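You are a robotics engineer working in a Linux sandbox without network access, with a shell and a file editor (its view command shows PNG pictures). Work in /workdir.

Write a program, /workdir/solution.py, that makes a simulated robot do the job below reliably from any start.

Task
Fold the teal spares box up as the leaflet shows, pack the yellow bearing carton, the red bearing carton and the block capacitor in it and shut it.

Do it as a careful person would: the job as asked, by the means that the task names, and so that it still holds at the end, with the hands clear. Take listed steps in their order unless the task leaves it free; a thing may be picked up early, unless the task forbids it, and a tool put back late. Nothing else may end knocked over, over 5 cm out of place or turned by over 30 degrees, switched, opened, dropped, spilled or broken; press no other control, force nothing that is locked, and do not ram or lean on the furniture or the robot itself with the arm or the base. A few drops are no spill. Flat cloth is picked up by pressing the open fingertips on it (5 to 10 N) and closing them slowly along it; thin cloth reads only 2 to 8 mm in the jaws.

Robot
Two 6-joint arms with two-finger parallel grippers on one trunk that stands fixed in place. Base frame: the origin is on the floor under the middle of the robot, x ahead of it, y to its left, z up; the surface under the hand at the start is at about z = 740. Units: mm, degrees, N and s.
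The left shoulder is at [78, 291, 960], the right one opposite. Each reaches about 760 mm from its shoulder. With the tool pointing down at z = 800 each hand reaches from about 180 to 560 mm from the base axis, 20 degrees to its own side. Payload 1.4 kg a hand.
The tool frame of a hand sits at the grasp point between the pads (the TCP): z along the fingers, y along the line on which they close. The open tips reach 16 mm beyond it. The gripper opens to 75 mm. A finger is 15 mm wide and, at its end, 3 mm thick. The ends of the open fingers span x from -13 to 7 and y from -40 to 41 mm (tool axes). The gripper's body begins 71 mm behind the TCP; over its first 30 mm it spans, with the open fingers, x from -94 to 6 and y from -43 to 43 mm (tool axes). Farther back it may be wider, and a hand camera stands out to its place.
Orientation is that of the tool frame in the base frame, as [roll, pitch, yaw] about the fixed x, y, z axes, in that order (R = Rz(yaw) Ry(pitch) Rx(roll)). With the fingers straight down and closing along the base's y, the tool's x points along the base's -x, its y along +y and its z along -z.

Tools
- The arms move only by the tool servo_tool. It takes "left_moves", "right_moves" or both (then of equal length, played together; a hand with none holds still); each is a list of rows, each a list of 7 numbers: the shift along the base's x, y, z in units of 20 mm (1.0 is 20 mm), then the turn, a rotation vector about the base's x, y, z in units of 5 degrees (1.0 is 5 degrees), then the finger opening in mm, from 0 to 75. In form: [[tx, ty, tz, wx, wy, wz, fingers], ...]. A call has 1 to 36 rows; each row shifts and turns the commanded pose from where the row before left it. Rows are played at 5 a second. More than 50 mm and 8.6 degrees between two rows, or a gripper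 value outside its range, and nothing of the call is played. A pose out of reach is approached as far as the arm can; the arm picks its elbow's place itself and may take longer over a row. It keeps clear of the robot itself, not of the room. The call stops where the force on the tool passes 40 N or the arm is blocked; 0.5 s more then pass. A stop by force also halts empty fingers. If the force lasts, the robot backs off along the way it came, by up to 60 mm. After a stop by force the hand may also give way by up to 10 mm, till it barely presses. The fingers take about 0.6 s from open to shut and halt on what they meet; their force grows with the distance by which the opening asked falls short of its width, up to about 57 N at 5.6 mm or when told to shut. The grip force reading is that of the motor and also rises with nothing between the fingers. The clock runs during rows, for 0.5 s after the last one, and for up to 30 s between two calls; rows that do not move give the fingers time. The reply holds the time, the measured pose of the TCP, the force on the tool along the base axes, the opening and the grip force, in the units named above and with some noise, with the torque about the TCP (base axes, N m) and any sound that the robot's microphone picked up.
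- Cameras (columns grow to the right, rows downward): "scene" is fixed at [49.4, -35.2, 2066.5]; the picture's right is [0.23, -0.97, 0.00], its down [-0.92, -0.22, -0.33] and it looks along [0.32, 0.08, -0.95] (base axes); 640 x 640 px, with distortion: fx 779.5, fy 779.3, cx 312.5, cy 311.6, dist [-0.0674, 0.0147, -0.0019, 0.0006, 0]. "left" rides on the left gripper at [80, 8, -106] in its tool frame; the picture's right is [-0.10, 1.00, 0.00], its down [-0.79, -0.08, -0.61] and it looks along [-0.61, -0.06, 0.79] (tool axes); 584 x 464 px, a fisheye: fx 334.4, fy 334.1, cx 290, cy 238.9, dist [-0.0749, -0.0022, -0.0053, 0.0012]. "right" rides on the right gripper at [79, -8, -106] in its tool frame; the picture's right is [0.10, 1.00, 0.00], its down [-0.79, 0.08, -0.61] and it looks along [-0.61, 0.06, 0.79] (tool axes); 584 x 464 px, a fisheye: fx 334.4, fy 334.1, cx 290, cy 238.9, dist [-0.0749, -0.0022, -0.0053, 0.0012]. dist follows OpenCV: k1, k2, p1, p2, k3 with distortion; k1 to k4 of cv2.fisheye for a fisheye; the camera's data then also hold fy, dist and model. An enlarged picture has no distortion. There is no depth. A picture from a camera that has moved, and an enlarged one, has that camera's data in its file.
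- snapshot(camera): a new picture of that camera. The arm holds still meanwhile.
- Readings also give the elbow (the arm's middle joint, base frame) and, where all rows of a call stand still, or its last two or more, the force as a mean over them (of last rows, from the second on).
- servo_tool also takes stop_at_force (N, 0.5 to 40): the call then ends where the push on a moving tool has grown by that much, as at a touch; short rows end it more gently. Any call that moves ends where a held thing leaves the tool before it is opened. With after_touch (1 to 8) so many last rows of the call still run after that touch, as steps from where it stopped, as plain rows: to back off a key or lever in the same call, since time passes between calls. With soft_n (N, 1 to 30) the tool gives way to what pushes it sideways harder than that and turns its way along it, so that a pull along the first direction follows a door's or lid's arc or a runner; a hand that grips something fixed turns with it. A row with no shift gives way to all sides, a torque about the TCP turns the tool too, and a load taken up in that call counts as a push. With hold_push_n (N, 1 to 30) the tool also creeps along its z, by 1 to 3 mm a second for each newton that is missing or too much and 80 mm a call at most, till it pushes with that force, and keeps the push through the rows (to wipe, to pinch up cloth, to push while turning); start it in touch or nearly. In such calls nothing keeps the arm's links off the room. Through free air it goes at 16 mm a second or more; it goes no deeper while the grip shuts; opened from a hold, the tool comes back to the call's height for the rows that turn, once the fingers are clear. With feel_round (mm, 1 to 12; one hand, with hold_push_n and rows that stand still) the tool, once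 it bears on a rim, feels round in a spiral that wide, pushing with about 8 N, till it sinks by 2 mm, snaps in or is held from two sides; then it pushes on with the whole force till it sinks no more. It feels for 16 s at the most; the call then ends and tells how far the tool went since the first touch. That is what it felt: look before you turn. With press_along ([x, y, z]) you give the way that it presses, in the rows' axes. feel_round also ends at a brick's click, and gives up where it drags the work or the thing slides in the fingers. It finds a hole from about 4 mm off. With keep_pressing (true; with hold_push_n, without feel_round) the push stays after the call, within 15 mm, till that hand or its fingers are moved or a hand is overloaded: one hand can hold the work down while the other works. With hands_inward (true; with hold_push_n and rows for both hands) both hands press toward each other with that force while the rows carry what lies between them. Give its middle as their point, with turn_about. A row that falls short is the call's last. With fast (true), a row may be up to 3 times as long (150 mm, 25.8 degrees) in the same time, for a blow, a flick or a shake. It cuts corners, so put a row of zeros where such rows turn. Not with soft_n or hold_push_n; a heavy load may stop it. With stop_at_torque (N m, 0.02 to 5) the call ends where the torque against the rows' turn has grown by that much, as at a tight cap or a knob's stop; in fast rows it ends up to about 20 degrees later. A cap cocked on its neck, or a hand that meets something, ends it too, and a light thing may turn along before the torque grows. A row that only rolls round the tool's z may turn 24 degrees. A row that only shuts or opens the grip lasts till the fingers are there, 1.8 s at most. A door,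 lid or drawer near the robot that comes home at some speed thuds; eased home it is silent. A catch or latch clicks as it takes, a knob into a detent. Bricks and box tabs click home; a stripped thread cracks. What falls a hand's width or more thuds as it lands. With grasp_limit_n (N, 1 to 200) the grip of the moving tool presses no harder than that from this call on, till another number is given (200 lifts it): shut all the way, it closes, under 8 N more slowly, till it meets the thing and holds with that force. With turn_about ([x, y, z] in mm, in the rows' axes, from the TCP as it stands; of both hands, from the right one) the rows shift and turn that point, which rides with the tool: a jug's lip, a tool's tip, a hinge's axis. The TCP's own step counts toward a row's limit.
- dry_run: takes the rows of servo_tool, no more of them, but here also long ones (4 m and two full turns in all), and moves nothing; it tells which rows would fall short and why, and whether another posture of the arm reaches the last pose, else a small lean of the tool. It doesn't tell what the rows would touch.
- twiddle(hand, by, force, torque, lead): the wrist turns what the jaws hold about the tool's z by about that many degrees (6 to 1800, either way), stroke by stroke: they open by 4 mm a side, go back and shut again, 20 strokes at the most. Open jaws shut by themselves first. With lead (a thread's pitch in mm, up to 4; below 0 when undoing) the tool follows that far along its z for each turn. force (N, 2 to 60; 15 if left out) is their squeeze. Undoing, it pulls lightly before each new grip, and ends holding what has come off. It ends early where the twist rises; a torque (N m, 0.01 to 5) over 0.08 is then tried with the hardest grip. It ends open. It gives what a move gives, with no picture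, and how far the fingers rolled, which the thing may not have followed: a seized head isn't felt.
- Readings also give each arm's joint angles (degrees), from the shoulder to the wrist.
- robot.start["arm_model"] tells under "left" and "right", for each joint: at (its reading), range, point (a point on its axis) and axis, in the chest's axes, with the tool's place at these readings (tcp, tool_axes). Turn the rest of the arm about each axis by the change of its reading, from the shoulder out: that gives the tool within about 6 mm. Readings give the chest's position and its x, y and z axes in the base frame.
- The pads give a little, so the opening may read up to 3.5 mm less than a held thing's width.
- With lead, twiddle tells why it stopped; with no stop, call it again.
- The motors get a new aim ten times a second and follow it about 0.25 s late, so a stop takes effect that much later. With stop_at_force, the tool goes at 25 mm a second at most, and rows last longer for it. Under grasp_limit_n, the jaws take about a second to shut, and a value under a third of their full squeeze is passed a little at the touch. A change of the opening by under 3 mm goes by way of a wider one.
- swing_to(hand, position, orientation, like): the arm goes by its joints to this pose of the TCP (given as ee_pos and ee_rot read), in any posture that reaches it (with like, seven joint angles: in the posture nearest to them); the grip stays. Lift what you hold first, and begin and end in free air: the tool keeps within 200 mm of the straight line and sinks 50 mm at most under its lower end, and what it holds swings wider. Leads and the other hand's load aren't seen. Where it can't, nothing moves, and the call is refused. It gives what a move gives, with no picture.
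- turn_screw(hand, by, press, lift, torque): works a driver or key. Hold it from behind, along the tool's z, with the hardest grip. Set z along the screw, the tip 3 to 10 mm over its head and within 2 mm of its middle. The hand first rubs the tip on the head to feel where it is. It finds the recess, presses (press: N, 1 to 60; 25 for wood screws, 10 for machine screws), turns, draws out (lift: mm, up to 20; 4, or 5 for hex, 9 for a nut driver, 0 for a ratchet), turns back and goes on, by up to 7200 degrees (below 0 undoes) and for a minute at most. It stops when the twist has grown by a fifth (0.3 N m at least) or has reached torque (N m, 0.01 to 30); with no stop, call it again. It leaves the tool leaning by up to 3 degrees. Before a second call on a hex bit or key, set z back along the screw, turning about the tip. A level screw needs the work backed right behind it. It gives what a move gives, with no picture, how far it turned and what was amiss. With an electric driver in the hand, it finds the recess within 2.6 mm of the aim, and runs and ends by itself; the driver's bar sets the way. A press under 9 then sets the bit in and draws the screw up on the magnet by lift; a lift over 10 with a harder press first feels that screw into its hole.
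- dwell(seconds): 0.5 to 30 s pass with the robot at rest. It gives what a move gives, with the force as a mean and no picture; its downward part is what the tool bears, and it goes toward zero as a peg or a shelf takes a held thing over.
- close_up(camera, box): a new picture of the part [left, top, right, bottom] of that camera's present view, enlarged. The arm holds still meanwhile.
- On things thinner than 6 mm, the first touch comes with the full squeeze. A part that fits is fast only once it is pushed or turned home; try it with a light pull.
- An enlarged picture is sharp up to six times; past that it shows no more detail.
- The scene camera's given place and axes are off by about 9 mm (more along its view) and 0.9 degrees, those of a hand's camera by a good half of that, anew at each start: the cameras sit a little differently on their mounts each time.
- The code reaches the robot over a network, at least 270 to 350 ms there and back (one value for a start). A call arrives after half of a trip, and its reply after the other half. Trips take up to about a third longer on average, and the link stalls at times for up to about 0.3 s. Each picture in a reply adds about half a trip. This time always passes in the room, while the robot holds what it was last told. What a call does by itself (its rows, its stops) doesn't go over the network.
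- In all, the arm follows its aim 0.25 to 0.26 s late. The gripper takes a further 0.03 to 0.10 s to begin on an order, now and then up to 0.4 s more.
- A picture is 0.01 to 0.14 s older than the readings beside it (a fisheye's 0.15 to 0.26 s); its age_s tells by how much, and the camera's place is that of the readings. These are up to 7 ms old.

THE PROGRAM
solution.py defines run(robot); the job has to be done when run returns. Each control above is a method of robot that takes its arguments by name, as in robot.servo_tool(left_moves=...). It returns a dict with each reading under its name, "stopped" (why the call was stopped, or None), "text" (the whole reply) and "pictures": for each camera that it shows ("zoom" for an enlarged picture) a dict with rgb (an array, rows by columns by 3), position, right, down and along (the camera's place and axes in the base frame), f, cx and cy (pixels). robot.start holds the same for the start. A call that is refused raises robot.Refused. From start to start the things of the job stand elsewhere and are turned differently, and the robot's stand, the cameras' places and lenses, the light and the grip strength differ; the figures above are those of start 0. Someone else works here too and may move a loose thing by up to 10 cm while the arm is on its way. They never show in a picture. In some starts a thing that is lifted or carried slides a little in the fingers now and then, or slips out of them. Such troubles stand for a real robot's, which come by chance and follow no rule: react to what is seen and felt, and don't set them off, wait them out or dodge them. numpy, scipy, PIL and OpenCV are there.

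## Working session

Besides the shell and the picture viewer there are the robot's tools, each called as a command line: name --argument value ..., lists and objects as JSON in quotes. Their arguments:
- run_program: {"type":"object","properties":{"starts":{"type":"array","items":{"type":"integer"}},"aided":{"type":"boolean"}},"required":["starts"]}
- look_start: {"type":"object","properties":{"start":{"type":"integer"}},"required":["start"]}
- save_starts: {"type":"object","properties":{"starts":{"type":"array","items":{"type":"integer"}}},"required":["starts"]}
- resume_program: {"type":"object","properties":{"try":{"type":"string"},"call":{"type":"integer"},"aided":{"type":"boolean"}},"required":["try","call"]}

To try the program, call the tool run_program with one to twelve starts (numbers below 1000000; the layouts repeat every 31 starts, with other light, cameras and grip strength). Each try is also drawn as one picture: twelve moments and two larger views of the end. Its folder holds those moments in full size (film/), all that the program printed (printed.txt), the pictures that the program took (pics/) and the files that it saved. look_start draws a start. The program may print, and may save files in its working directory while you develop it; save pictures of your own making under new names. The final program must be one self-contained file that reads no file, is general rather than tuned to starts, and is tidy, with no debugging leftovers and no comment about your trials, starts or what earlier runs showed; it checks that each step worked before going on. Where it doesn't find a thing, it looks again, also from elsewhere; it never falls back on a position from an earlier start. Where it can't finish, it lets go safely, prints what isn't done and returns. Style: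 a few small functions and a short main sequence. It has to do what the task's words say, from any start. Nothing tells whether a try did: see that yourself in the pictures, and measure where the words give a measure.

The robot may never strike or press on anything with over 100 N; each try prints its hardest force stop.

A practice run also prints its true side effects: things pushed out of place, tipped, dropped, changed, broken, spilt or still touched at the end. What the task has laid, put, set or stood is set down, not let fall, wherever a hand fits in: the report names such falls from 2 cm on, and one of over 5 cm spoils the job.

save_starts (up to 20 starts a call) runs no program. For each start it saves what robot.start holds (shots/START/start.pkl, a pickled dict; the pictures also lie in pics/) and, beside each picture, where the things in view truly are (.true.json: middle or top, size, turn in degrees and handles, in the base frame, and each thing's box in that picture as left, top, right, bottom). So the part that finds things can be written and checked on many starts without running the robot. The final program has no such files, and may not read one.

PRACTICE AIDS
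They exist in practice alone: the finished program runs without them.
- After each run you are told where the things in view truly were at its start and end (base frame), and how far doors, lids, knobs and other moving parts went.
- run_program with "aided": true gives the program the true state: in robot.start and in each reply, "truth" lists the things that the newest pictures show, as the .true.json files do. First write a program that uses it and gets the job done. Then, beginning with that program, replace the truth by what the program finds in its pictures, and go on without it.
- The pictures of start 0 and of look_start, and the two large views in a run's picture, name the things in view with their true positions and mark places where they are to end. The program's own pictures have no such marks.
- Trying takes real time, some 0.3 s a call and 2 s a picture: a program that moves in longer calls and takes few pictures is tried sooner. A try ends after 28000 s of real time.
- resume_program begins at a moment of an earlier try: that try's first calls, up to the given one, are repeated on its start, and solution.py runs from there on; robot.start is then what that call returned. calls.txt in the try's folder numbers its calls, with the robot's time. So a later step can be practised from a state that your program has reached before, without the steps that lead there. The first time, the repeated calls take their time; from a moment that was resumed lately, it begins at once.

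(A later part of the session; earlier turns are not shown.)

View /workdir/tmp/a.png

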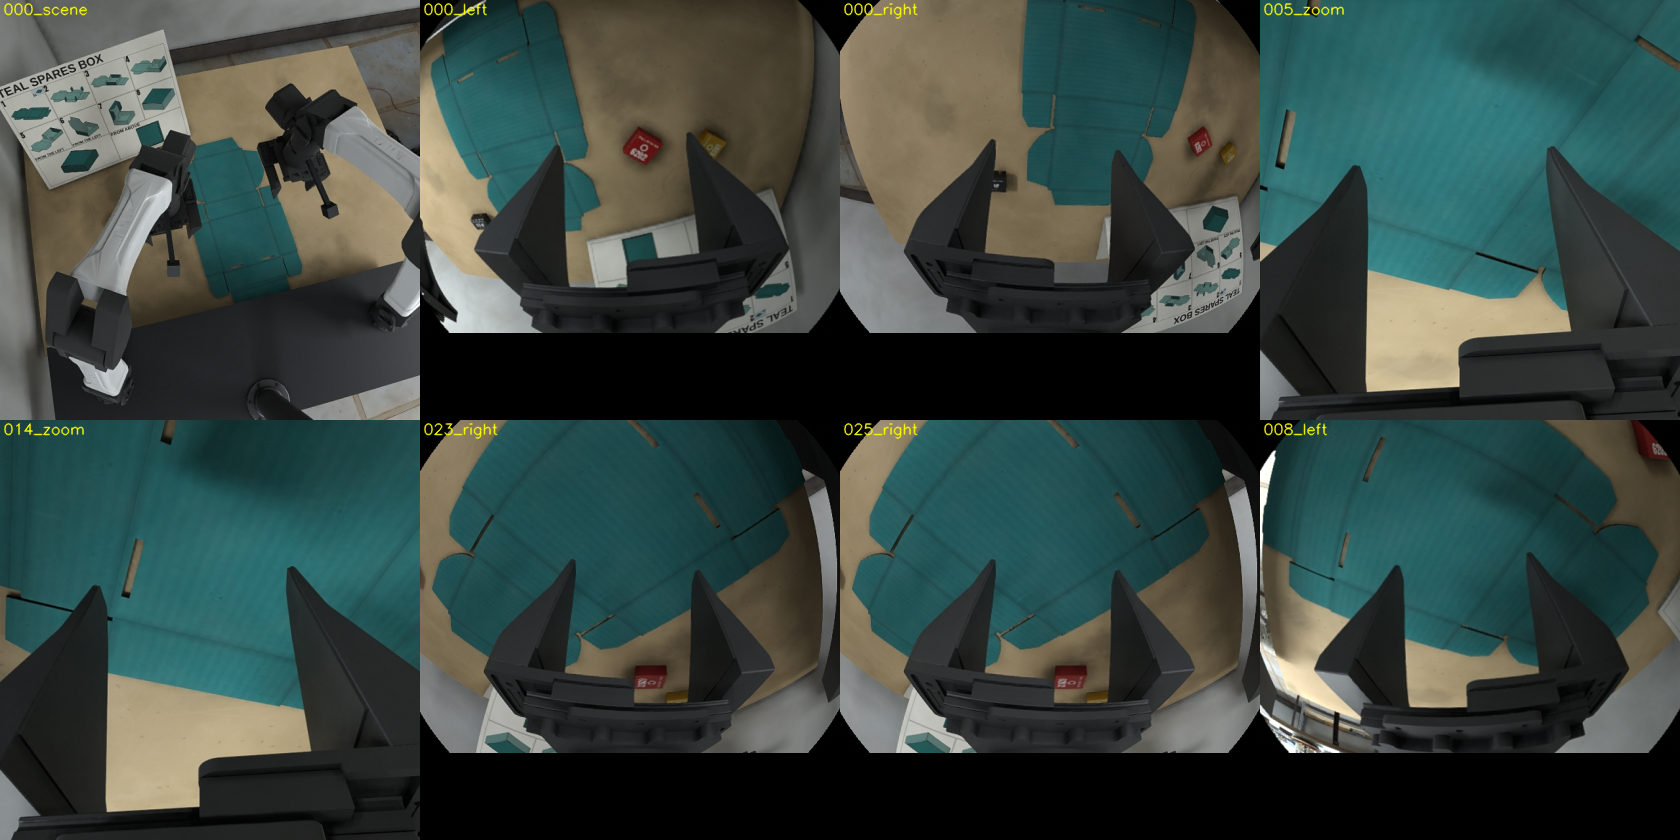

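```bash
cd /workdir; ls; wc -l src/*.py
```

```text
__pycache__
build.py
core.py
dev.py
dev_full.py
dev_res.py
ed.py
kin.py
lk.py
mont.py
ovl.py
pics
pin.py
runs
sh.py
shots
solution.py
spy.py
src
start0
sum.py
tk.sh
tmp
vis.py
  291 src/a_base.py
  347 src/b_box.py
  406 src/c_cell.py
  422 src/d_fold.py
  259 src/e_items.py
  143 src/f_main.py
 1868 total
```

```bash
cd /workdir; cat src/a_base.py src/b_box.py
```

```text
"""Fold the teal spares box, pack two cartons and a capacitor in it and shut it.

Lengths are in mm, angles in degrees, forces in N. A pose is a 4 x 4 matrix; that of a
hand has its origin between the ends of the fingers. The box frame lies on the table
under the middle of the floor panel, with x toward the lid.
"""
from collections import namedtuple
from contextlib import contextmanager, suppress
from itertools import product

import cv2
import numpy as np
from scipy.ndimage import map_coordinates
from scipy.optimize import least_squares
from scipy.spatial.transform import Rotation

TABLE = 740.0
CARD = 2.7
OPEN = 75.0
UP = np.array([0.0, 0.0, 1.0])
HANDS = ("left", "right")


class Trouble(Exception):
    """An attempt did not work."""


class Stuck(Exception):
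    """All attempts at a step have failed."""


# ---------------------------------------------------------------- poses

def heading(angle):
    return np.array([np.cos(np.radians(angle)), np.sin(np.radians(angle)), 0.0])


def wrap(angle):
    return (angle + 180.0) % 360.0 - 180.0


def shift(vector):
    pose = np.eye(4)
    pose[:3, 3] = vector
    return pose


def turn(vector, about=(0.0, 0.0, 0.0)):
    """The pose that turns by a rotation vector about a point."""
    pose = np.eye(4)
    pose[:3, :3] = cv2.Rodrigues(np.radians(np.asarray(vector, float)))[0]
    pose[:3, 3] = about - pose[:3, :3] @ about
    return pose


def turn_between(first, second):
    return Rotation.from_matrix(second[:3, :3] @ first[:3, :3].T).as_rotvec(degrees=True)


def blend(first, second, share):
    pose = turn(share * turn_between(first, second)) @ first
    pose[:3, 3] = first[:3, 3] + share * (second[:3, 3] - first[:3, 3])
    return pose


def carry(pose, points):
    return np.asarray(points, float) @ pose[:3, :3].T + pose[:3, 3]


def on_table(place):
    """The pose of a frame that lies on the table at (x, y, heading)."""
    return shift([place[0], place[1], TABLE]) @ turn(UP * place[2])


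def aim(point, camera, pitch=0.0, lean=0.0, toward=0.0):
    """A hand that points down at a point, with its camera on the side of a heading.

    Its top is tipped to the camera's side by pitch, then to the heading toward by lean.
    """
    upright = turn(UP * camera) @ np.diag([1.0, -1.0, -1.0, 1.0])
    return shift(point) @ turn(heading(toward + 90) * lean) @ turn(heading(camera + 90) * pitch) @ upright


# ---------------------------------------------------------------- arms

SHOULDERS = {"left": np.array([60.0, 300.0, 960.0]), "right": np.array([60.0, -300.0, 960.0])}
JOINT_AXES = np.eye(3)[[2, 1, 1, 1, 0, 2]]
LINKS = np.array([[20, 0, 0], [0, 0, 264], [0, 0, 252.2], [0, 0, 74], [0, 0, 0], [43.8, 0, 182.5]])
JOINT_RANGE = np.array([[-110, 110], [-85, 115], [20, 155], [-73, 100], [-85, 85], [-117, 117]])
STIFFNESS = np.radians([80e3, 80e3, 80e3, 12e3, 12e3, 12e3])  # N mm per degree
FRICTION = np.array([0.12, 0.35, 0.28, 0.34, 0.24, 0.18])  # how far a moving joint trails its command
FLEX = 0.065  # the share of a joint's give that its reading misses
TCP = shift([0, 0, -16])
# Balls (link, x, y, z, radius) that cover the forearm, the wrist, the hand and its camera.
BALLS = np.array([[3, 0, 0, -180, 34], [3, 0, 0, -110, 30], [3, 0, 0, -40, 36], [3, 10, 0, 14, 46], [4, 0, 0, -9, 32],
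                  [4, -68, 0, -3, 35], [6, -44, 0, -170, 31], [6, -44, 0, -125, 31], [6, -13, 0, -57, 20], [6, 0, 0, -10, 11],
                  [6, -89, 60, -87, 8], [6, -89, -60, -87, 8], [6, -80, 0, -95, 18], [6, -10, 42, -95, 10],
                  [6, -10, -42, -95, 10], [6, 38, 0, -135, 8], [6, 87, 0, -133, 15]])

# A way point of a hand: its pose, its opening, and the force and torque (N mm) that it exerts.
Way = namedtuple("Way", "pose width push", defaults=[np.zeros(6)])


def chain(hand, joints):
    """The poses of the shoulder and of the six links, the last being the hand; joints may be an array of postures."""
    poses = [np.broadcast_to(shift(SHOULDERS[hand]), (*joints.shape[:-1], 4, 4))]
    for axis, link, angles in zip(JOINT_AXES, LINKS, np.moveaxis(np.radians(joints), -1, 0)):
        skew = np.pad(np.cross(np.eye(3), axis), (0, 1))
        turned = np.eye(4) + np.multiply.outer(np.sin(angles), skew) + np.multiply.outer(1 - np.cos(angles), skew @ skew)
        poses.append(poses[-1] @ turned @ shift(link))
    return np.stack(poses, -3)


def solve(hand, pose, bent=0):
    """The joint angles for a pose of the hand, or an array of poses; the elbow stays bent by so much."""
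    axes = pose[..., :3, :3]
    wrist = pose[..., :3, 3] - axes @ LINKS[5] - SHOULDERS[hand]
    swing = np.arctan2(wrist[..., 1], wrist[..., 0])
    outward = np.stack([np.cos(swing), np.sin(swing), 0 * swing], -1)
    fingers = axes[..., 2]
    pitch = np.arctan2(-(fingers * outward).sum(-1), -fingers[..., 2])
    tilt = -np.arcsin((fingers * np.cross(UP, outward)).sum(-1))
    unrolled = UP * np.sin(pitch)[..., None] - outward * np.cos(pitch)[..., None]
    roll = np.arctan2(-(unrolled * axes[..., 1]).sum(-1), (unrolled * axes[..., 0]).sum(-1))
    upper, fore, link = LINKS[1:4, 2]
    out = np.hypot(wrist[..., 0], wrist[..., 1]) - LINKS[0, 0] + link * np.sin(pitch)
    high = wrist[..., 2] + link * np.cos(pitch)
    elbow = np.arccos(np.clip((out ** 2 + high ** 2 - upper ** 2 - fore ** 2) / (2 * upper * fore), -1, heading(bent)[0]))
    lift = np.arctan2(out, high) - np.arctan2(fore * np.sin(elbow), upper + fore * np.cos(elbow))
    return np.degrees(np.stack([swing, lift, elbow, np.pi + pitch - lift - elbow, tilt, roll], -1))


def joint_margins(hand, poses):
    """By how many degrees the tightest joint stays within its range at each pose, and less where the arm is too short."""
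    joints = solve(hand, np.asarray(poses))
    short = np.linalg.norm((chain(hand, joints)[..., 6, :, :] - poses)[..., :3, 3], axis=-1)
    return np.minimum(joints - JOINT_RANGE[:, 0], JOINT_RANGE[:, 1] - joints).min(-1) - short / 2


def balls(hand, joints):
    poses = np.take(chain(hand, joints), BALLS[:, 0], -3)
    return np.einsum("...kij,kj->...ki", poses[..., :3, :3], BALLS[:, 1:4]) + poses[..., :3, 3]


def clearance(left, right):
    """How far the arms are apart in each pair of postures."""
    apart = np.linalg.norm(balls("left", left)[..., None, :] - balls("right", right)[..., None, :, :], axis=-1)
    return (apart - BALLS[:, 4:] - BALLS[:, 4]).min((-2, -1))


def give(hand, joints, push):
    """By how much the soft joints give way when the hand pushes."""
    poses = chain(hand, joints)
    axes = np.einsum("...kij,kj->...ki", poses[..., :6, :3, :3], JOINT_AXES)
    levers = np.cross(axes, poses[..., 6:, :3, 3] - poses[..., :6, :3, 3])
    return np.einsum("...kj,...j->...k", np.concatenate([levers, axes], -1), push) / STIFFNESS


class Arm:
    """One soft arm: what it reads, what it was told and how both differ from the truth."""

    def __init__(self, name, start):
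        self.name = name
        self.offsets = np.zeros(6)
        self.slack = np.zeros(6)
        self.read(start)
        self.lens = np.linalg.inv(self.read_pose) @ camera_pose(start["pictures"][name])
        self.mount = np.eye(4)
        self.restart()

    def read(self, reply):
        angles = Rotation.from_euler("xyz", reply[self.name + "_ee_rot"], degrees=True)
        tcp = shift(reply[self.name + "_ee_pos"]) @ turn(angles.as_rotvec(degrees=True))
        self.read_pose = tcp @ np.linalg.inv(TCP)
        self.joints = solve(self.name, self.read_pose)
        self.width = np.clip(reply[self.name + "_width"], 0, OPEN)

    def restart(self):
        """After a stop the robot commands about the pose that it measured."""
        self.command = self.read_pose @ TCP
        self.wanted, self.flex = self.joints, 0.0
        self.way = Way(self.pose, self.width)
        self.adrift = True

    @property
    def pose(self):
        return chain(self.name, self.joints + self.offsets - self.flex)[6]

    def rows(self, way):
        """The rows that take the hand to a way point and make it push with its force."""
        joints = solve(self.name, way.pose, 17)
        wanted = joints - self.offsets
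        self.slack = np.clip(self.slack + (wanted - self.wanted) / 0.3, -1, 1)
        deflection = give(self.name, joints, way.push)
        deep = chain(self.name, joints + deflection)[6] @ TCP
        excess = max(np.linalg.norm((deep - way.pose @ TCP)[:3, 3]) / 108, np.linalg.norm(turn_between(way.pose, deep)) / 18, 1)
        command = chain(self.name, wanted + FRICTION * self.slack + deflection / excess)[6] @ TCP
        step = np.r_[(command - self.command)[:3, 3] / 20, turn_between(self.command, command) / 5]
        count = int(max(np.linalg.norm(step[:3]) / 2.45, np.linalg.norm(step[3:]) / 1.7)) + 1
        self.command, self.wanted, self.way, self.flex = command, wanted, way, FLEX * deflection / excess
        return [[*map(float, step / count), float(way.width)]] * count


def steps_between(first, second, step):
    """How many rows it takes between two way points, at step mm a row and with a gentle change of force."""
    return int(max(np.linalg.norm((second.pose - first.pose)[:3, 3]) / step,
                   np.linalg.norm(turn_between(first.pose, second.pose)) / 7,
                   np.linalg.norm((second.push - first.push)[:3]) / 5) - 1e-6) + 1


def between(first, second, count):
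    return [Way(blend(first.pose, second.pose, share), second.width, first.push + share * (second.push - first.push))
            for share in np.arange(1, count + 1) / count]


def line(first, second, step):
    return between(first, second, steps_between(first, second, step))


# ---------------------------------------------------------------- cameras

def camera_pose(picture):
    pose = shift(picture["position"])
    axes = np.stack([picture["right"], picture["down"], picture["along"]], 1)
    pose[:3, :3] = Rotation.from_matrix(axes).as_matrix()
    return pose


def project(picture, eye, points):
    """The pixels of points, for a camera at the pose eye."""
    x, y, z = np.moveaxis((points - eye[:3, 3]) @ eye[:3, :3], -1, 0)
    if picture.get("model") == "fisheye":
        radius = np.hypot(x, y) + 1e-9
        angle = np.minimum(np.arctan2(radius, z), 1.3)
        gain = angle * np.polyval([*picture["dist"][::-1], 1], angle ** 2) / radius
    else:
        k1, k2 = picture.get("dist", (0, 0))[:2]
        gain = np.polyval([k2, k1, 1], (x ** 2 + y ** 2) / z ** 2) / z
    return np.stack([picture["cx"] + picture["f"] * gain * x,
                     picture["cy"] + picture.get("fy", picture["f"]) * gain * y], -1)


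def sample(image, pixels):
    return map_coordinates(image, [pixels[..., 1], pixels[..., 0]], order=1, cval=0.0)


def tealness(rgb):
    """Well above 0 on the card, below 0 on the table and on cut edges, near 0 on the grey robot."""
    rgb = rgb.astype("f4")
    return (rgb[..., 1] + rgb[..., 2] - 2 * rgb[..., 0]) / (rgb.sum(-1) + 30)


FINGER_ENDS = np.array([[5.3, -38.9, -0.3], [5.3, 38.9, -0.3]])


def find_finger_end(picture, near):
    """The pixel of the tip of a grey finger that is seen against the card, or None."""
    size, scale = 180, picture["f"] / 668
    to_picture = np.array([[scale, 0, near[0] - scale * size / 2], [0, scale, near[1] - scale * size / 2]])
    patch = cv2.warpAffine(cv2.GaussianBlur(picture["rgb"].astype("f4"), (0, 0), 0.7), to_picture, (size, size),
                           flags=cv2.INTER_CUBIC | cv2.WARP_INVERSE_MAP, borderMode=cv2.BORDER_REPLICATE)
    grey = (np.ptp(patch, axis=-1) < 0.2 * (patch.max(-1) + 15)).astype("u1")
    labels = cv2.connectedComponents(cv2.morphologyEx(grey, cv2.MORPH_OPEN, np.ones((3, 3), "u1")))[1]
    if not labels[-1].any():
        return None
    finger = labels == np.bincount(labels[-1][labels[-1] > 0]).argmax()
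    row = np.argmax(finger.any(1))
    column = int(np.nonzero(finger[row])[0].mean())
    if not (14 <= row <= size - 25 and 14 < column < size - 14) or finger[row + 12].sum() > 30:
        return None
    behind = np.median(patch[row - 12:row - 7, column - 6:column + 7], (0, 1))
    own = np.median(patch[row + 8:row + 14][finger[row + 8:row + 14]], 0)
    hue = behind - behind.mean()
    share = (patch[row - 8:row + 12, column - 12:column + 13] - own) @ hue / (hue @ (behind - own))
    tip = cv2.resize(share, None, fx=4, fy=4, interpolation=cv2.INTER_CUBIC) < 0.5
    top = np.argmax(tip.sum(1) >= 24)
    if tip[top].sum() < 24:
        return None
    return to_picture @ [column - 12.375 + np.nonzero(tip[top:top + 24])[1].mean() / 4, row - 8.5 + top / 4, 1]


def fit_mount(picture, lens, ends):
    """How a hand's camera is off its given place, from the pixels at which it sees the ends of the open fingers."""
    def mount(error):
        return shift(error[:3]) @ turn(error[3:], lens[:3, 3])

    def misfit(error):
        pixels = project(picture, mount(error) @ lens, FINGER_ENDS) - ends
        return np.r_[pixels.ravel() * 1000 / picture["f"], error[:3] / 5, error[3:] / 0.4]

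    return mount(least_squares(misfit, np.zeros(6)).x)


# ---------------------------------------------------------------- the box

# A panel hangs on its parent by a crease through the point hinge and lies toward the heading out.
Panel = namedtuple("Panel", "parent hinge out outline")


def both_halves(half):
    return half + [(x, -y) for x, y in half[::-1]]


def blank_panels():
    panels = {
        "floor": Panel(None, (0, 0), 0, both_halves([(71.5, 76.5), (-71.5, 76.5)])),
        "front wall": Panel("floor", (-71.5, 0), 180, both_halves([(-71.5, 77.8), (-119.6, 77.8)])),
        "wall top": Panel("front wall", (-119.6, 0), 180, both_halves([(-119.6, 73.6), (-126.5, 73.6)])),
        "inner wall": Panel("wall top", (-126.5, 0), 180, both_halves(
            [(-126.5, 73.5), (-173, 70.7), (-173, 61), (-175.7, 59), (-175.7, 25), (-173, 23)])),
        "back wall": Panel("floor", (71.5, 0), 0, both_halves([(119.7, 77.8), (71.5, 77.8)])),
        "lid": Panel("back wall", (119.7, 0), 0, both_halves([(252.7, 72), (119.7, 72)])),
        "flap": Panel("lid", (252.7, 0), 0, both_halves([(293, 55.5), (252.7, 66.5)]))}
    for side, sign in (("left", 1), ("right", -1)):
        for name, parent, hinge, out, outline in (
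                ("side", "floor", (0, 76.5), 90, [(68.2, 76.5), (68.2, 124.5), (-68.2, 124.5), (-68.2, 76.5)]),
                ("front ear", side + " side", (-68.2, 100), 180,
                 [(-68.2, 122.7), (-108, 122.7), (-127.8, 112.3), (-127.8, 79.4), (-68.2, 79.4)]),
                ("back ear", side + " side", (68.2, 100), 0,
                 [(68.2, 79.4), (123.3, 79.4), (123.3, 112.3), (104.5, 122.7), (68.2, 122.7)]),
                ("wing", "lid", (200, 72), 90,
                 [(245, 72), (231, 111.7), (170, 111.7), (146, 98), (133, 87), (127.5, 79), (126, 72)])):
            panels[f"{side} {name}"] = Panel(parent, (hinge[0], sign * hinge[1]), sign * out,
                                             [(x, sign * y) for x, y in outline[::sign]])
< truncated lines 325-360 >
...oints + 0.8 * normals) < 0


RIM_PANELS, RIM_POINTS, RIM_NORMALS, RIM_CUT = rim_points()
OUTLINES = [np.linspace(corners, np.roll(corners, -1, 0), 10, endpoint=False, axis=1).reshape(-1, 3)
            for corners in (np.pad(panel.outline, ((0, 0), (0, 1))) for panel in PANELS.values())]


def panel_poses(shape):
    """The poses that take each panel from the flat blank to its place. A shape is x, y, heading and the creases' angles."""
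    poses = {None: on_table(shape[:3])}
    for (name, panel), angle in zip(PANELS.items(), [0, *shape[3:]]):
        poses[name] = poses[panel.parent] @ turn(heading(panel.out - 90) * angle, (*panel.hinge, CARD / 2))
    return np.array([poses[name] for name in NAMES])


def first_hit(poses, origin, points):
    """Where the lines from origin through points first meet the card, as a share of the way to the points."""
    nearest = np.full(points.shape[:-1], np.inf)
    for number, back in enumerate(np.linalg.inv(poses)):
        start = carry(back, origin)
        rays = carry(back, points) - start
        share = (CARD * (start[2] > CARD / 2) - start[2]) / (rays[..., 2] + 1e-9)
        meets = (share > 0) & (panel_at(start + share[..., None] * rays) == number)
        nearest = np.where(meets, np.minimum(nearest, share), nearest)
    return nearest


def rim_in_space(poses, origin, lift=CARD / 2):
    """The rim points, lifted on to those faces of the card that look toward origin, with the edges' and the faces' normals."""
    poses = poses[RIM_PANELS]
    points = np.einsum("kij,kj->ki", poses[:, :3, :3], RIM_POINTS) + poses[:, :3, 3]
    faces = poses[:, :3, 2]
    points += faces * np.sign(((origin - points) * faces).sum(1))[:, None] * lift
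    return points, np.einsum("kij,kj->ki", poses[:, :3, :3], RIM_NORMALS), faces


class View:
    """A picture, made ready for finding the card's edges in it."""

    def __init__(self, picture):
        self.picture = picture
        rgb = picture["rgb"].astype("f4")
        self.teal = tealness(rgb)
        self.level = rgb[..., 1] + rgb[..., 2] - 2 * rgb[..., 0]
        self.lit = (cv2.erode(cv2.dilate(rgb.max(-1), np.ones((5, 5))), np.ones((17, 17))) > 6).astype("f4")
        self.card = (self.teal > 0.2) & (self.lit > 0)
        self.table = np.median(rgb[(self.teal < -0.08) & (self.lit > 0)], 0)
        gaudy = ((rgb.min(-1) < 0.45 * rgb[..., 0]) & (self.teal < 0)).astype("u1")
        cartons = cv2.dilate(cv2.erode(gaudy, np.ones((5, 5))), np.ones((35, 35))) > 0
        self.bare = (self.teal < -0.1) & (rgb.sum(-1) > 0.4 * self.table.sum()) & ~cartons

    def rim(self, shape, eye):
        """The rim points that should show as an edge: their numbers, pixels and outward directions."""
        poses, origin = panel_poses(shape), eye[:3, 3]
        points, normals, faces = rim_in_space(poses, origin)
        pixels = project(self.picture, eye, points)
        along = project(self.picture, eye, points + np.cross(normals, faces)) - pixels
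        across = along[:, ::-1] * [1, -1] / (np.linalg.norm(along, axis=1)[:, None] + 1e-9)
        across *= np.sign(((project(self.picture, eye, points + normals) - pixels) * across).sum(1))[:, None]
        sight = (origin - points) / np.linalg.norm(origin - points, axis=1)[:, None]
        beyond = normals - sight * (normals * sight).sum(1)[:, None]
        beyond /= np.linalg.norm(beyond, axis=1)[:, None]
        free = np.isinf(first_hit(poses, origin, points + 2.5 * beyond))
        striped = RIM_CUT & ((normals * sight).sum(1) > 0.55) & (points[:, 2] > TABLE + 10)
        shown = (free | striped) & (first_hit(poses, origin, points) > 0.98) & (sample(self.lit, pixels) > 0.9)
        return np.nonzero(shown)[0], pixels[shown], across[shown]

    def edges(self, pixels, across, reach):
        """How far out from each pixel the teal ends, and whether such an end was found."""
        steps = np.arange(-reach - 6, reach + 6.1, 0.5)
        lines = pixels[:, None] + steps[:, None] * across[:, None]
        aside = across[:, None, ::-1] * [2, -2]
        teal, level = (sum(sample(image, lines + k * aside) for k in (-1, 0, 1)) / 3 for image in (self.teal, self.level))
        ends = (teal[:, 6:-18] > 0.18) & (np.minimum(teal[:, 17:-7], teal[:, 22:-2]) < -0.04)
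        drop = np.where(ends, level[:, 8:-16] - level[:, 16:-8], 0) / (1 + np.abs(steps[12:-12]) / reach)
        best = drop.argmax(1) + 12
        near = np.take_along_axis(level, best[:, None] + np.arange(-6, 7), 1)
        inside, outside = near[:, :2].mean(1)[:, None], near[:, -2:].mean(1)[:, None]
        filled = np.clip((near - outside) / (inside - outside + 1e-6), 0, 1).sum(1)
        return steps[best] + (filled - 6.5) / 2, drop.max(1, initial=0) > 8

    def drawing(self, shape, eye):
        """Where the picture should show the panels' teal faces, and where their brown cut edges."""
        poses, origin = panel_poses(shape), eye[:3, 3]
        drawn = np.zeros(self.teal.shape, "u1")
        for pose, outline in zip(poses, OUTLINES):
            for face in (0, CARD):
                cv2.fillPoly(drawn, [np.rint(project(self.picture, eye, carry(pose, outline + face * UP))).astype("i4")], 1)
        points, normals, faces = rim_in_space(poses, origin, 0)
        cut = RIM_CUT & (((origin - points) * normals).sum(1) > 0) & (first_hit(poses, origin, points + normals) > 0.98)
        strips = [points + along * np.cross(normals, faces) + up * faces for along, up in [(3, 1.4), (-3, 1.4), (-3, -1.4), (3, -1.4)]]
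        for strip in project(self.picture, eye, np.stack(strips, 1)[cut]):
            cv2.fillConvexPoly(drawn, np.rint(strip).astype("i4"), 2)
        return (drawn == 1).astype("u1"), drawn == 2

    def compare(self, shape, eye):
        """The pixels that are teal as they should be, and those that plainly have the wrong colour."""
        faces, cuts = self.drawing(shape, eye)
        near = cv2.dilate(faces, np.ones((71, 71))) > cv2.dilate(faces, np.ones((5, 5)))
        wrong = (self.card & near & ~cuts) | (self.bare & (cv2.erode(faces, np.ones((5, 5))) > 0))
        return self.card & (faces > 0), wrong | (cuts & (cv2.erode(self.card.astype("u1"), np.ones((7, 7))) > 0))


TABLE_COLOUR = np.array([1.19, 1.03, 0.78])
CELL = 4.0
GROUND = np.stack(np.meshgrid(np.arange(80, 900, CELL), np.arange(-560, 560, CELL), [TABLE], indexing="ij"), -1)[:, :, 0]


def colour_gains(picture):
    """The gains that take a camera's colour cast off, judged by the table: the brightest of what lies before the robot."""
    pixels = project(picture, camera_pose(picture), GROUND[50:125, 40:240].reshape(-1, 3))
    rgb = np.stack([sample(picture["rgb"][..., colour].astype("f4"), pixels) for colour in range(3)], 1)
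    rgb = rgb[rgb.min(1) > 5]
    table = np.median(rgb[rgb.sum(1).argsort()][len(rgb) * 60 // 100:len(rgb) * 85 // 100], 0)
    return TABLE_COLOUR * table.mean() / table


def balanced(picture, gains):
    return {**picture, "rgb": np.clip(np.rint(picture["rgb"] * gains), 0, 255).astype("u1")}


def search_box(views, shape, turns):
    """The place (x, y, heading) at which the box best covers the teal in some (view, eye) pairs."""
    votes = 0
    for view, eye in views:
        pixels = project(view.picture, eye, GROUND)
        teal = sample(view.teal, pixels) * sample(view.lit, pixels)
        votes = votes + 1.0 * (teal > 0.2) - 1.0 * (teal < -0.1)
    span = np.arange(-320, 321, CELL)
    patch = np.stack(np.meshgrid(span, span, [0], indexing="ij"), -1)[:, :, 0] + [shape[0], shape[1], TABLE]
    cover = np.isfinite(first_hit(panel_poses(shape), views[0][1][:3, 3], patch)).astype("f4")
    stamp = 2 * cover - cv2.dilate(cover, np.ones((11, 11)))
    middle = len(span) // 2
    votes = np.pad(np.clip(votes, -1, 1).astype("f4"), middle)
    best = []
    for angle in turns:
        turned = cv2.warpAffine(stamp, cv2.getRotationMatrix2D((middle, middle), float(angle), 1), stamp.shape)
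        score, cell = cv2.minMaxLoc(cv2.matchTemplate(votes, turned, cv2.TM_CCORR))[1::2]
        best.append((score, *GROUND[cell[1], cell[0], :2], shape[2] + angle))
    return np.array(max(best)[1:])


def standing(shape):
    """The points of the rim that stand above the table."""
    rim = rim_in_space(panel_poses(shape), UP)[0]
    return rim[rim[:, 2] > TABLE + 14]


def gap(points, point):
    """How far, on the table's plane, a point is from the nearest of some points."""
    return np.linalg.norm(points[:, :2] - point[:2], axis=1).min(initial=999)


def reset(state, cover, index, value, spread):
    state[index] = value
    cover[index, :] = cover[:, index] = 0
    cover[index, index] = np.square(spread)


def likely_angles(name):
    """The shapes that a panel, with those that are worked along with it, may be left in."""
    if name == "front wall":
        strips = [(0, 0, 0), (3, 3, 14), (15, 8, 20), (35, 10, 22), (25, 52, 62), (50, 30, 30), (52, 52, 62), (89, 85, 94)]
        return [dict(zip(STRIP, angles)) for angles in strips]
    lids = {"back wall": [(0, 0, 62), (14, 3, 62), *product((28, 46, 62), (4, 16), [62])],
            "lid": [(50, 50, 58), (64, 52, 58), (80, 58, 58), (86, 70, 62), (86, 78, 90), (87, 86, 35), (88, 93, 86)]}
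    if name in lids:
        return [dict(zip(("back wall", "lid", "flap"), angles)) for angles in lids[name]]
    return [{name: angle} for angle in (0, 14, 32, 50, 68, 86, 102) if name in PANELS]


Fit = namedtuple("Fit", "cost surprise mismatch edges guess state cover")


class Tracker:
    """A Kalman filter for the arms' joint offsets and the box's shape, fed by the hand cameras."""

    def __init__(self, arms):
        self.state = np.zeros(15 + len(NAMES) - 1)
        self.cover = np.diag(np.r_[[2.5] * 12, 30, 30, 5, [0.2] * (len(NAMES) - 1)] ** 2)
        self.shape = self.state[12:]
        self.guesses = []
        for number, arm in enumerate(arms.values()):
            arm.offsets = self.state[6 * number:6 * number + 6]

    @property
    def place(self):
        return self.shape[:3].copy()

    @property
    def frame(self):
        return on_table(self.shape)

    def angle(self, name):
        return self.shape[2 + NAMES.index(name)]

    def expect_place(self, place, spread=(30, 30, 10)):
        reset(self.state, self.cover, [12, 13, 14], place, spread)

    def expect_angle(self, name, angle, spread=8.0):
        reset(self.state, self.cover, 14 + NAMES.index(name), angle, spread)

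    def eye(self, arm, view, state=None):
        """Where the camera truly was when it took a picture."""
        first = 6 * HANDS.index(arm.name)
        offsets = (self.state if state is None else state)[first:first + 6]
        joints = solve(arm.name, camera_pose(view.picture) @ np.linalg.inv(arm.lens))
        return chain(arm.name, joints + offsets)[6] @ arm.mount @ arm.lens

    def fit(self, arm, view, guess, search, moved):
        """Explain a picture's edges from a guess of some angles, perhaps searching for the box and taking it as moved."""
        expected, cover = self.state.copy(), self.cover.copy()
        for name, angle in guess.items():
            reset(expected, cover, 14 + NAMES.index(name), angle, 8)
        state = expected.copy()
        if search:
            state[12:15] = search_box([(view, self.eye(arm, view))], state[12:], np.arange(-60, 61, 3))
        if moved:
            reset(expected, cover, [12, 13, 14], state[12:15], [30, 30, 10])
        first = 6 * HANDS.index(arm.name)
        drift = np.r_[np.zeros(12), 1.0, 1.0, 0.4, np.where(np.abs(state[15:]) > 3, 1.0, 0.1)]
        drift[first:first + 6] = 0.15
        prior = np.linalg.inv(cover + np.diag(drift ** 2))

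        def pixels_at(state, numbers):
            eye = self.eye(arm, view, state)
            return project(view.picture, eye, rim_in_space(panel_poses(state[12:]), eye[:3, 3])[0][numbers])

        for reach in (30,) * search + (20, 10, 5, 3, 3):
            numbers, pixels, across = view.rim(state[12:], self.eye(arm, view, state))
            miss, found = view.edges(pixels, across, reach)
            slopes = np.zeros((len(numbers), len(state)))
            for index in np.nonzero(drift > 0.1)[0]:
                nudged = state + 0.01 * (np.arange(len(state)) == index)
                slopes[:, index] = np.clip(((pixels_at(nudged, numbers) - pixels) * across).sum(1) / 0.01, -30, 30)
            noise, step = max(reach / 4, 1.0), np.zeros(len(state))
            for _ in range(6):
                weights = found * np.where(RIM_CUT[numbers], 1, 0.1) / (noise ** 2 + (miss - slopes @ step) ** 2)
                information = prior + slopes.T @ (weights[:, None] * slopes)
                step = np.linalg.solve(information, prior @ (expected - state) + slopes.T @ (weights * miss))
            state += step
        right, wrong = np.sum(view.compare(state[12:], self.eye(arm, view, state)), (1, 2))
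        surprise = (state - expected) @ prior @ (state - expected) / 2 + 8 * moved
        return Fit(wrong / 40 + surprise + 8 * len(guess) ** 0.5, surprise, wrong / (right + 1), found.sum(), guess, state,
                   np.linalg.inv(information))

    def rivals(self, arm, view, state):
        """The guesses that would best mend what a state leaves unexplained in a picture."""
        eye = self.eye(arm, view, state)
        wrong, gains = view.compare(state[12:], eye)[1], []
        for guess in self.guesses if wrong.sum() > 250 else []:
            shape = [*state[12:15], *(guess.get(name, angle) for name, angle in zip(NAMES[1:], state[15:]))]
            other = view.compare(shape, eye)[1]
            gains.append(((wrong > other).sum() - 0.3 * (other > wrong).sum(), guess))
        return [guess for gain, guess in sorted(gains, key=lambda pair: -pair[0])[:3] if gain > 120]

    def explain(self, arm, view, *how):
        """Fit a picture as expected, then with other angles for as long as that helps."""
        best = self.fit(arm, view, {}, *how)
        for _ in range(3):
            fits = [self.fit(arm, view, {**best.guess, **guess}, *how) for guess in self.rivals(arm, view, best.state)]
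            if all(fit.cost > best.cost - 1 for fit in fits):
                break
            best = min(fits, key=lambda fit: fit.cost)
        return best

    def update(self, arm, view):
        """Take in a picture, going on from whichever explanation of it fits best."""
        fits = []
        for search, moved in ((False, False), (True, False), (True, True)):
            fits.append(self.explain(arm, view, search, moved))
            best = min(fits, key=lambda fit: fit.cost)
            if best.edges > 60 and best.mismatch < 0.03 and best.surprise < 16:
                break
        self.best, self.last = best, (int(best.edges), round(100 * float(best.mismatch), 1), [round(fit.cost) for fit in fits] + list(best.guess.values()))  #dbg
        if best.edges < 30 or best.mismatch > 0.25:
            raise Trouble("the box does not show as expected")
        self.state[:], self.cover = best.state, best.cover
```

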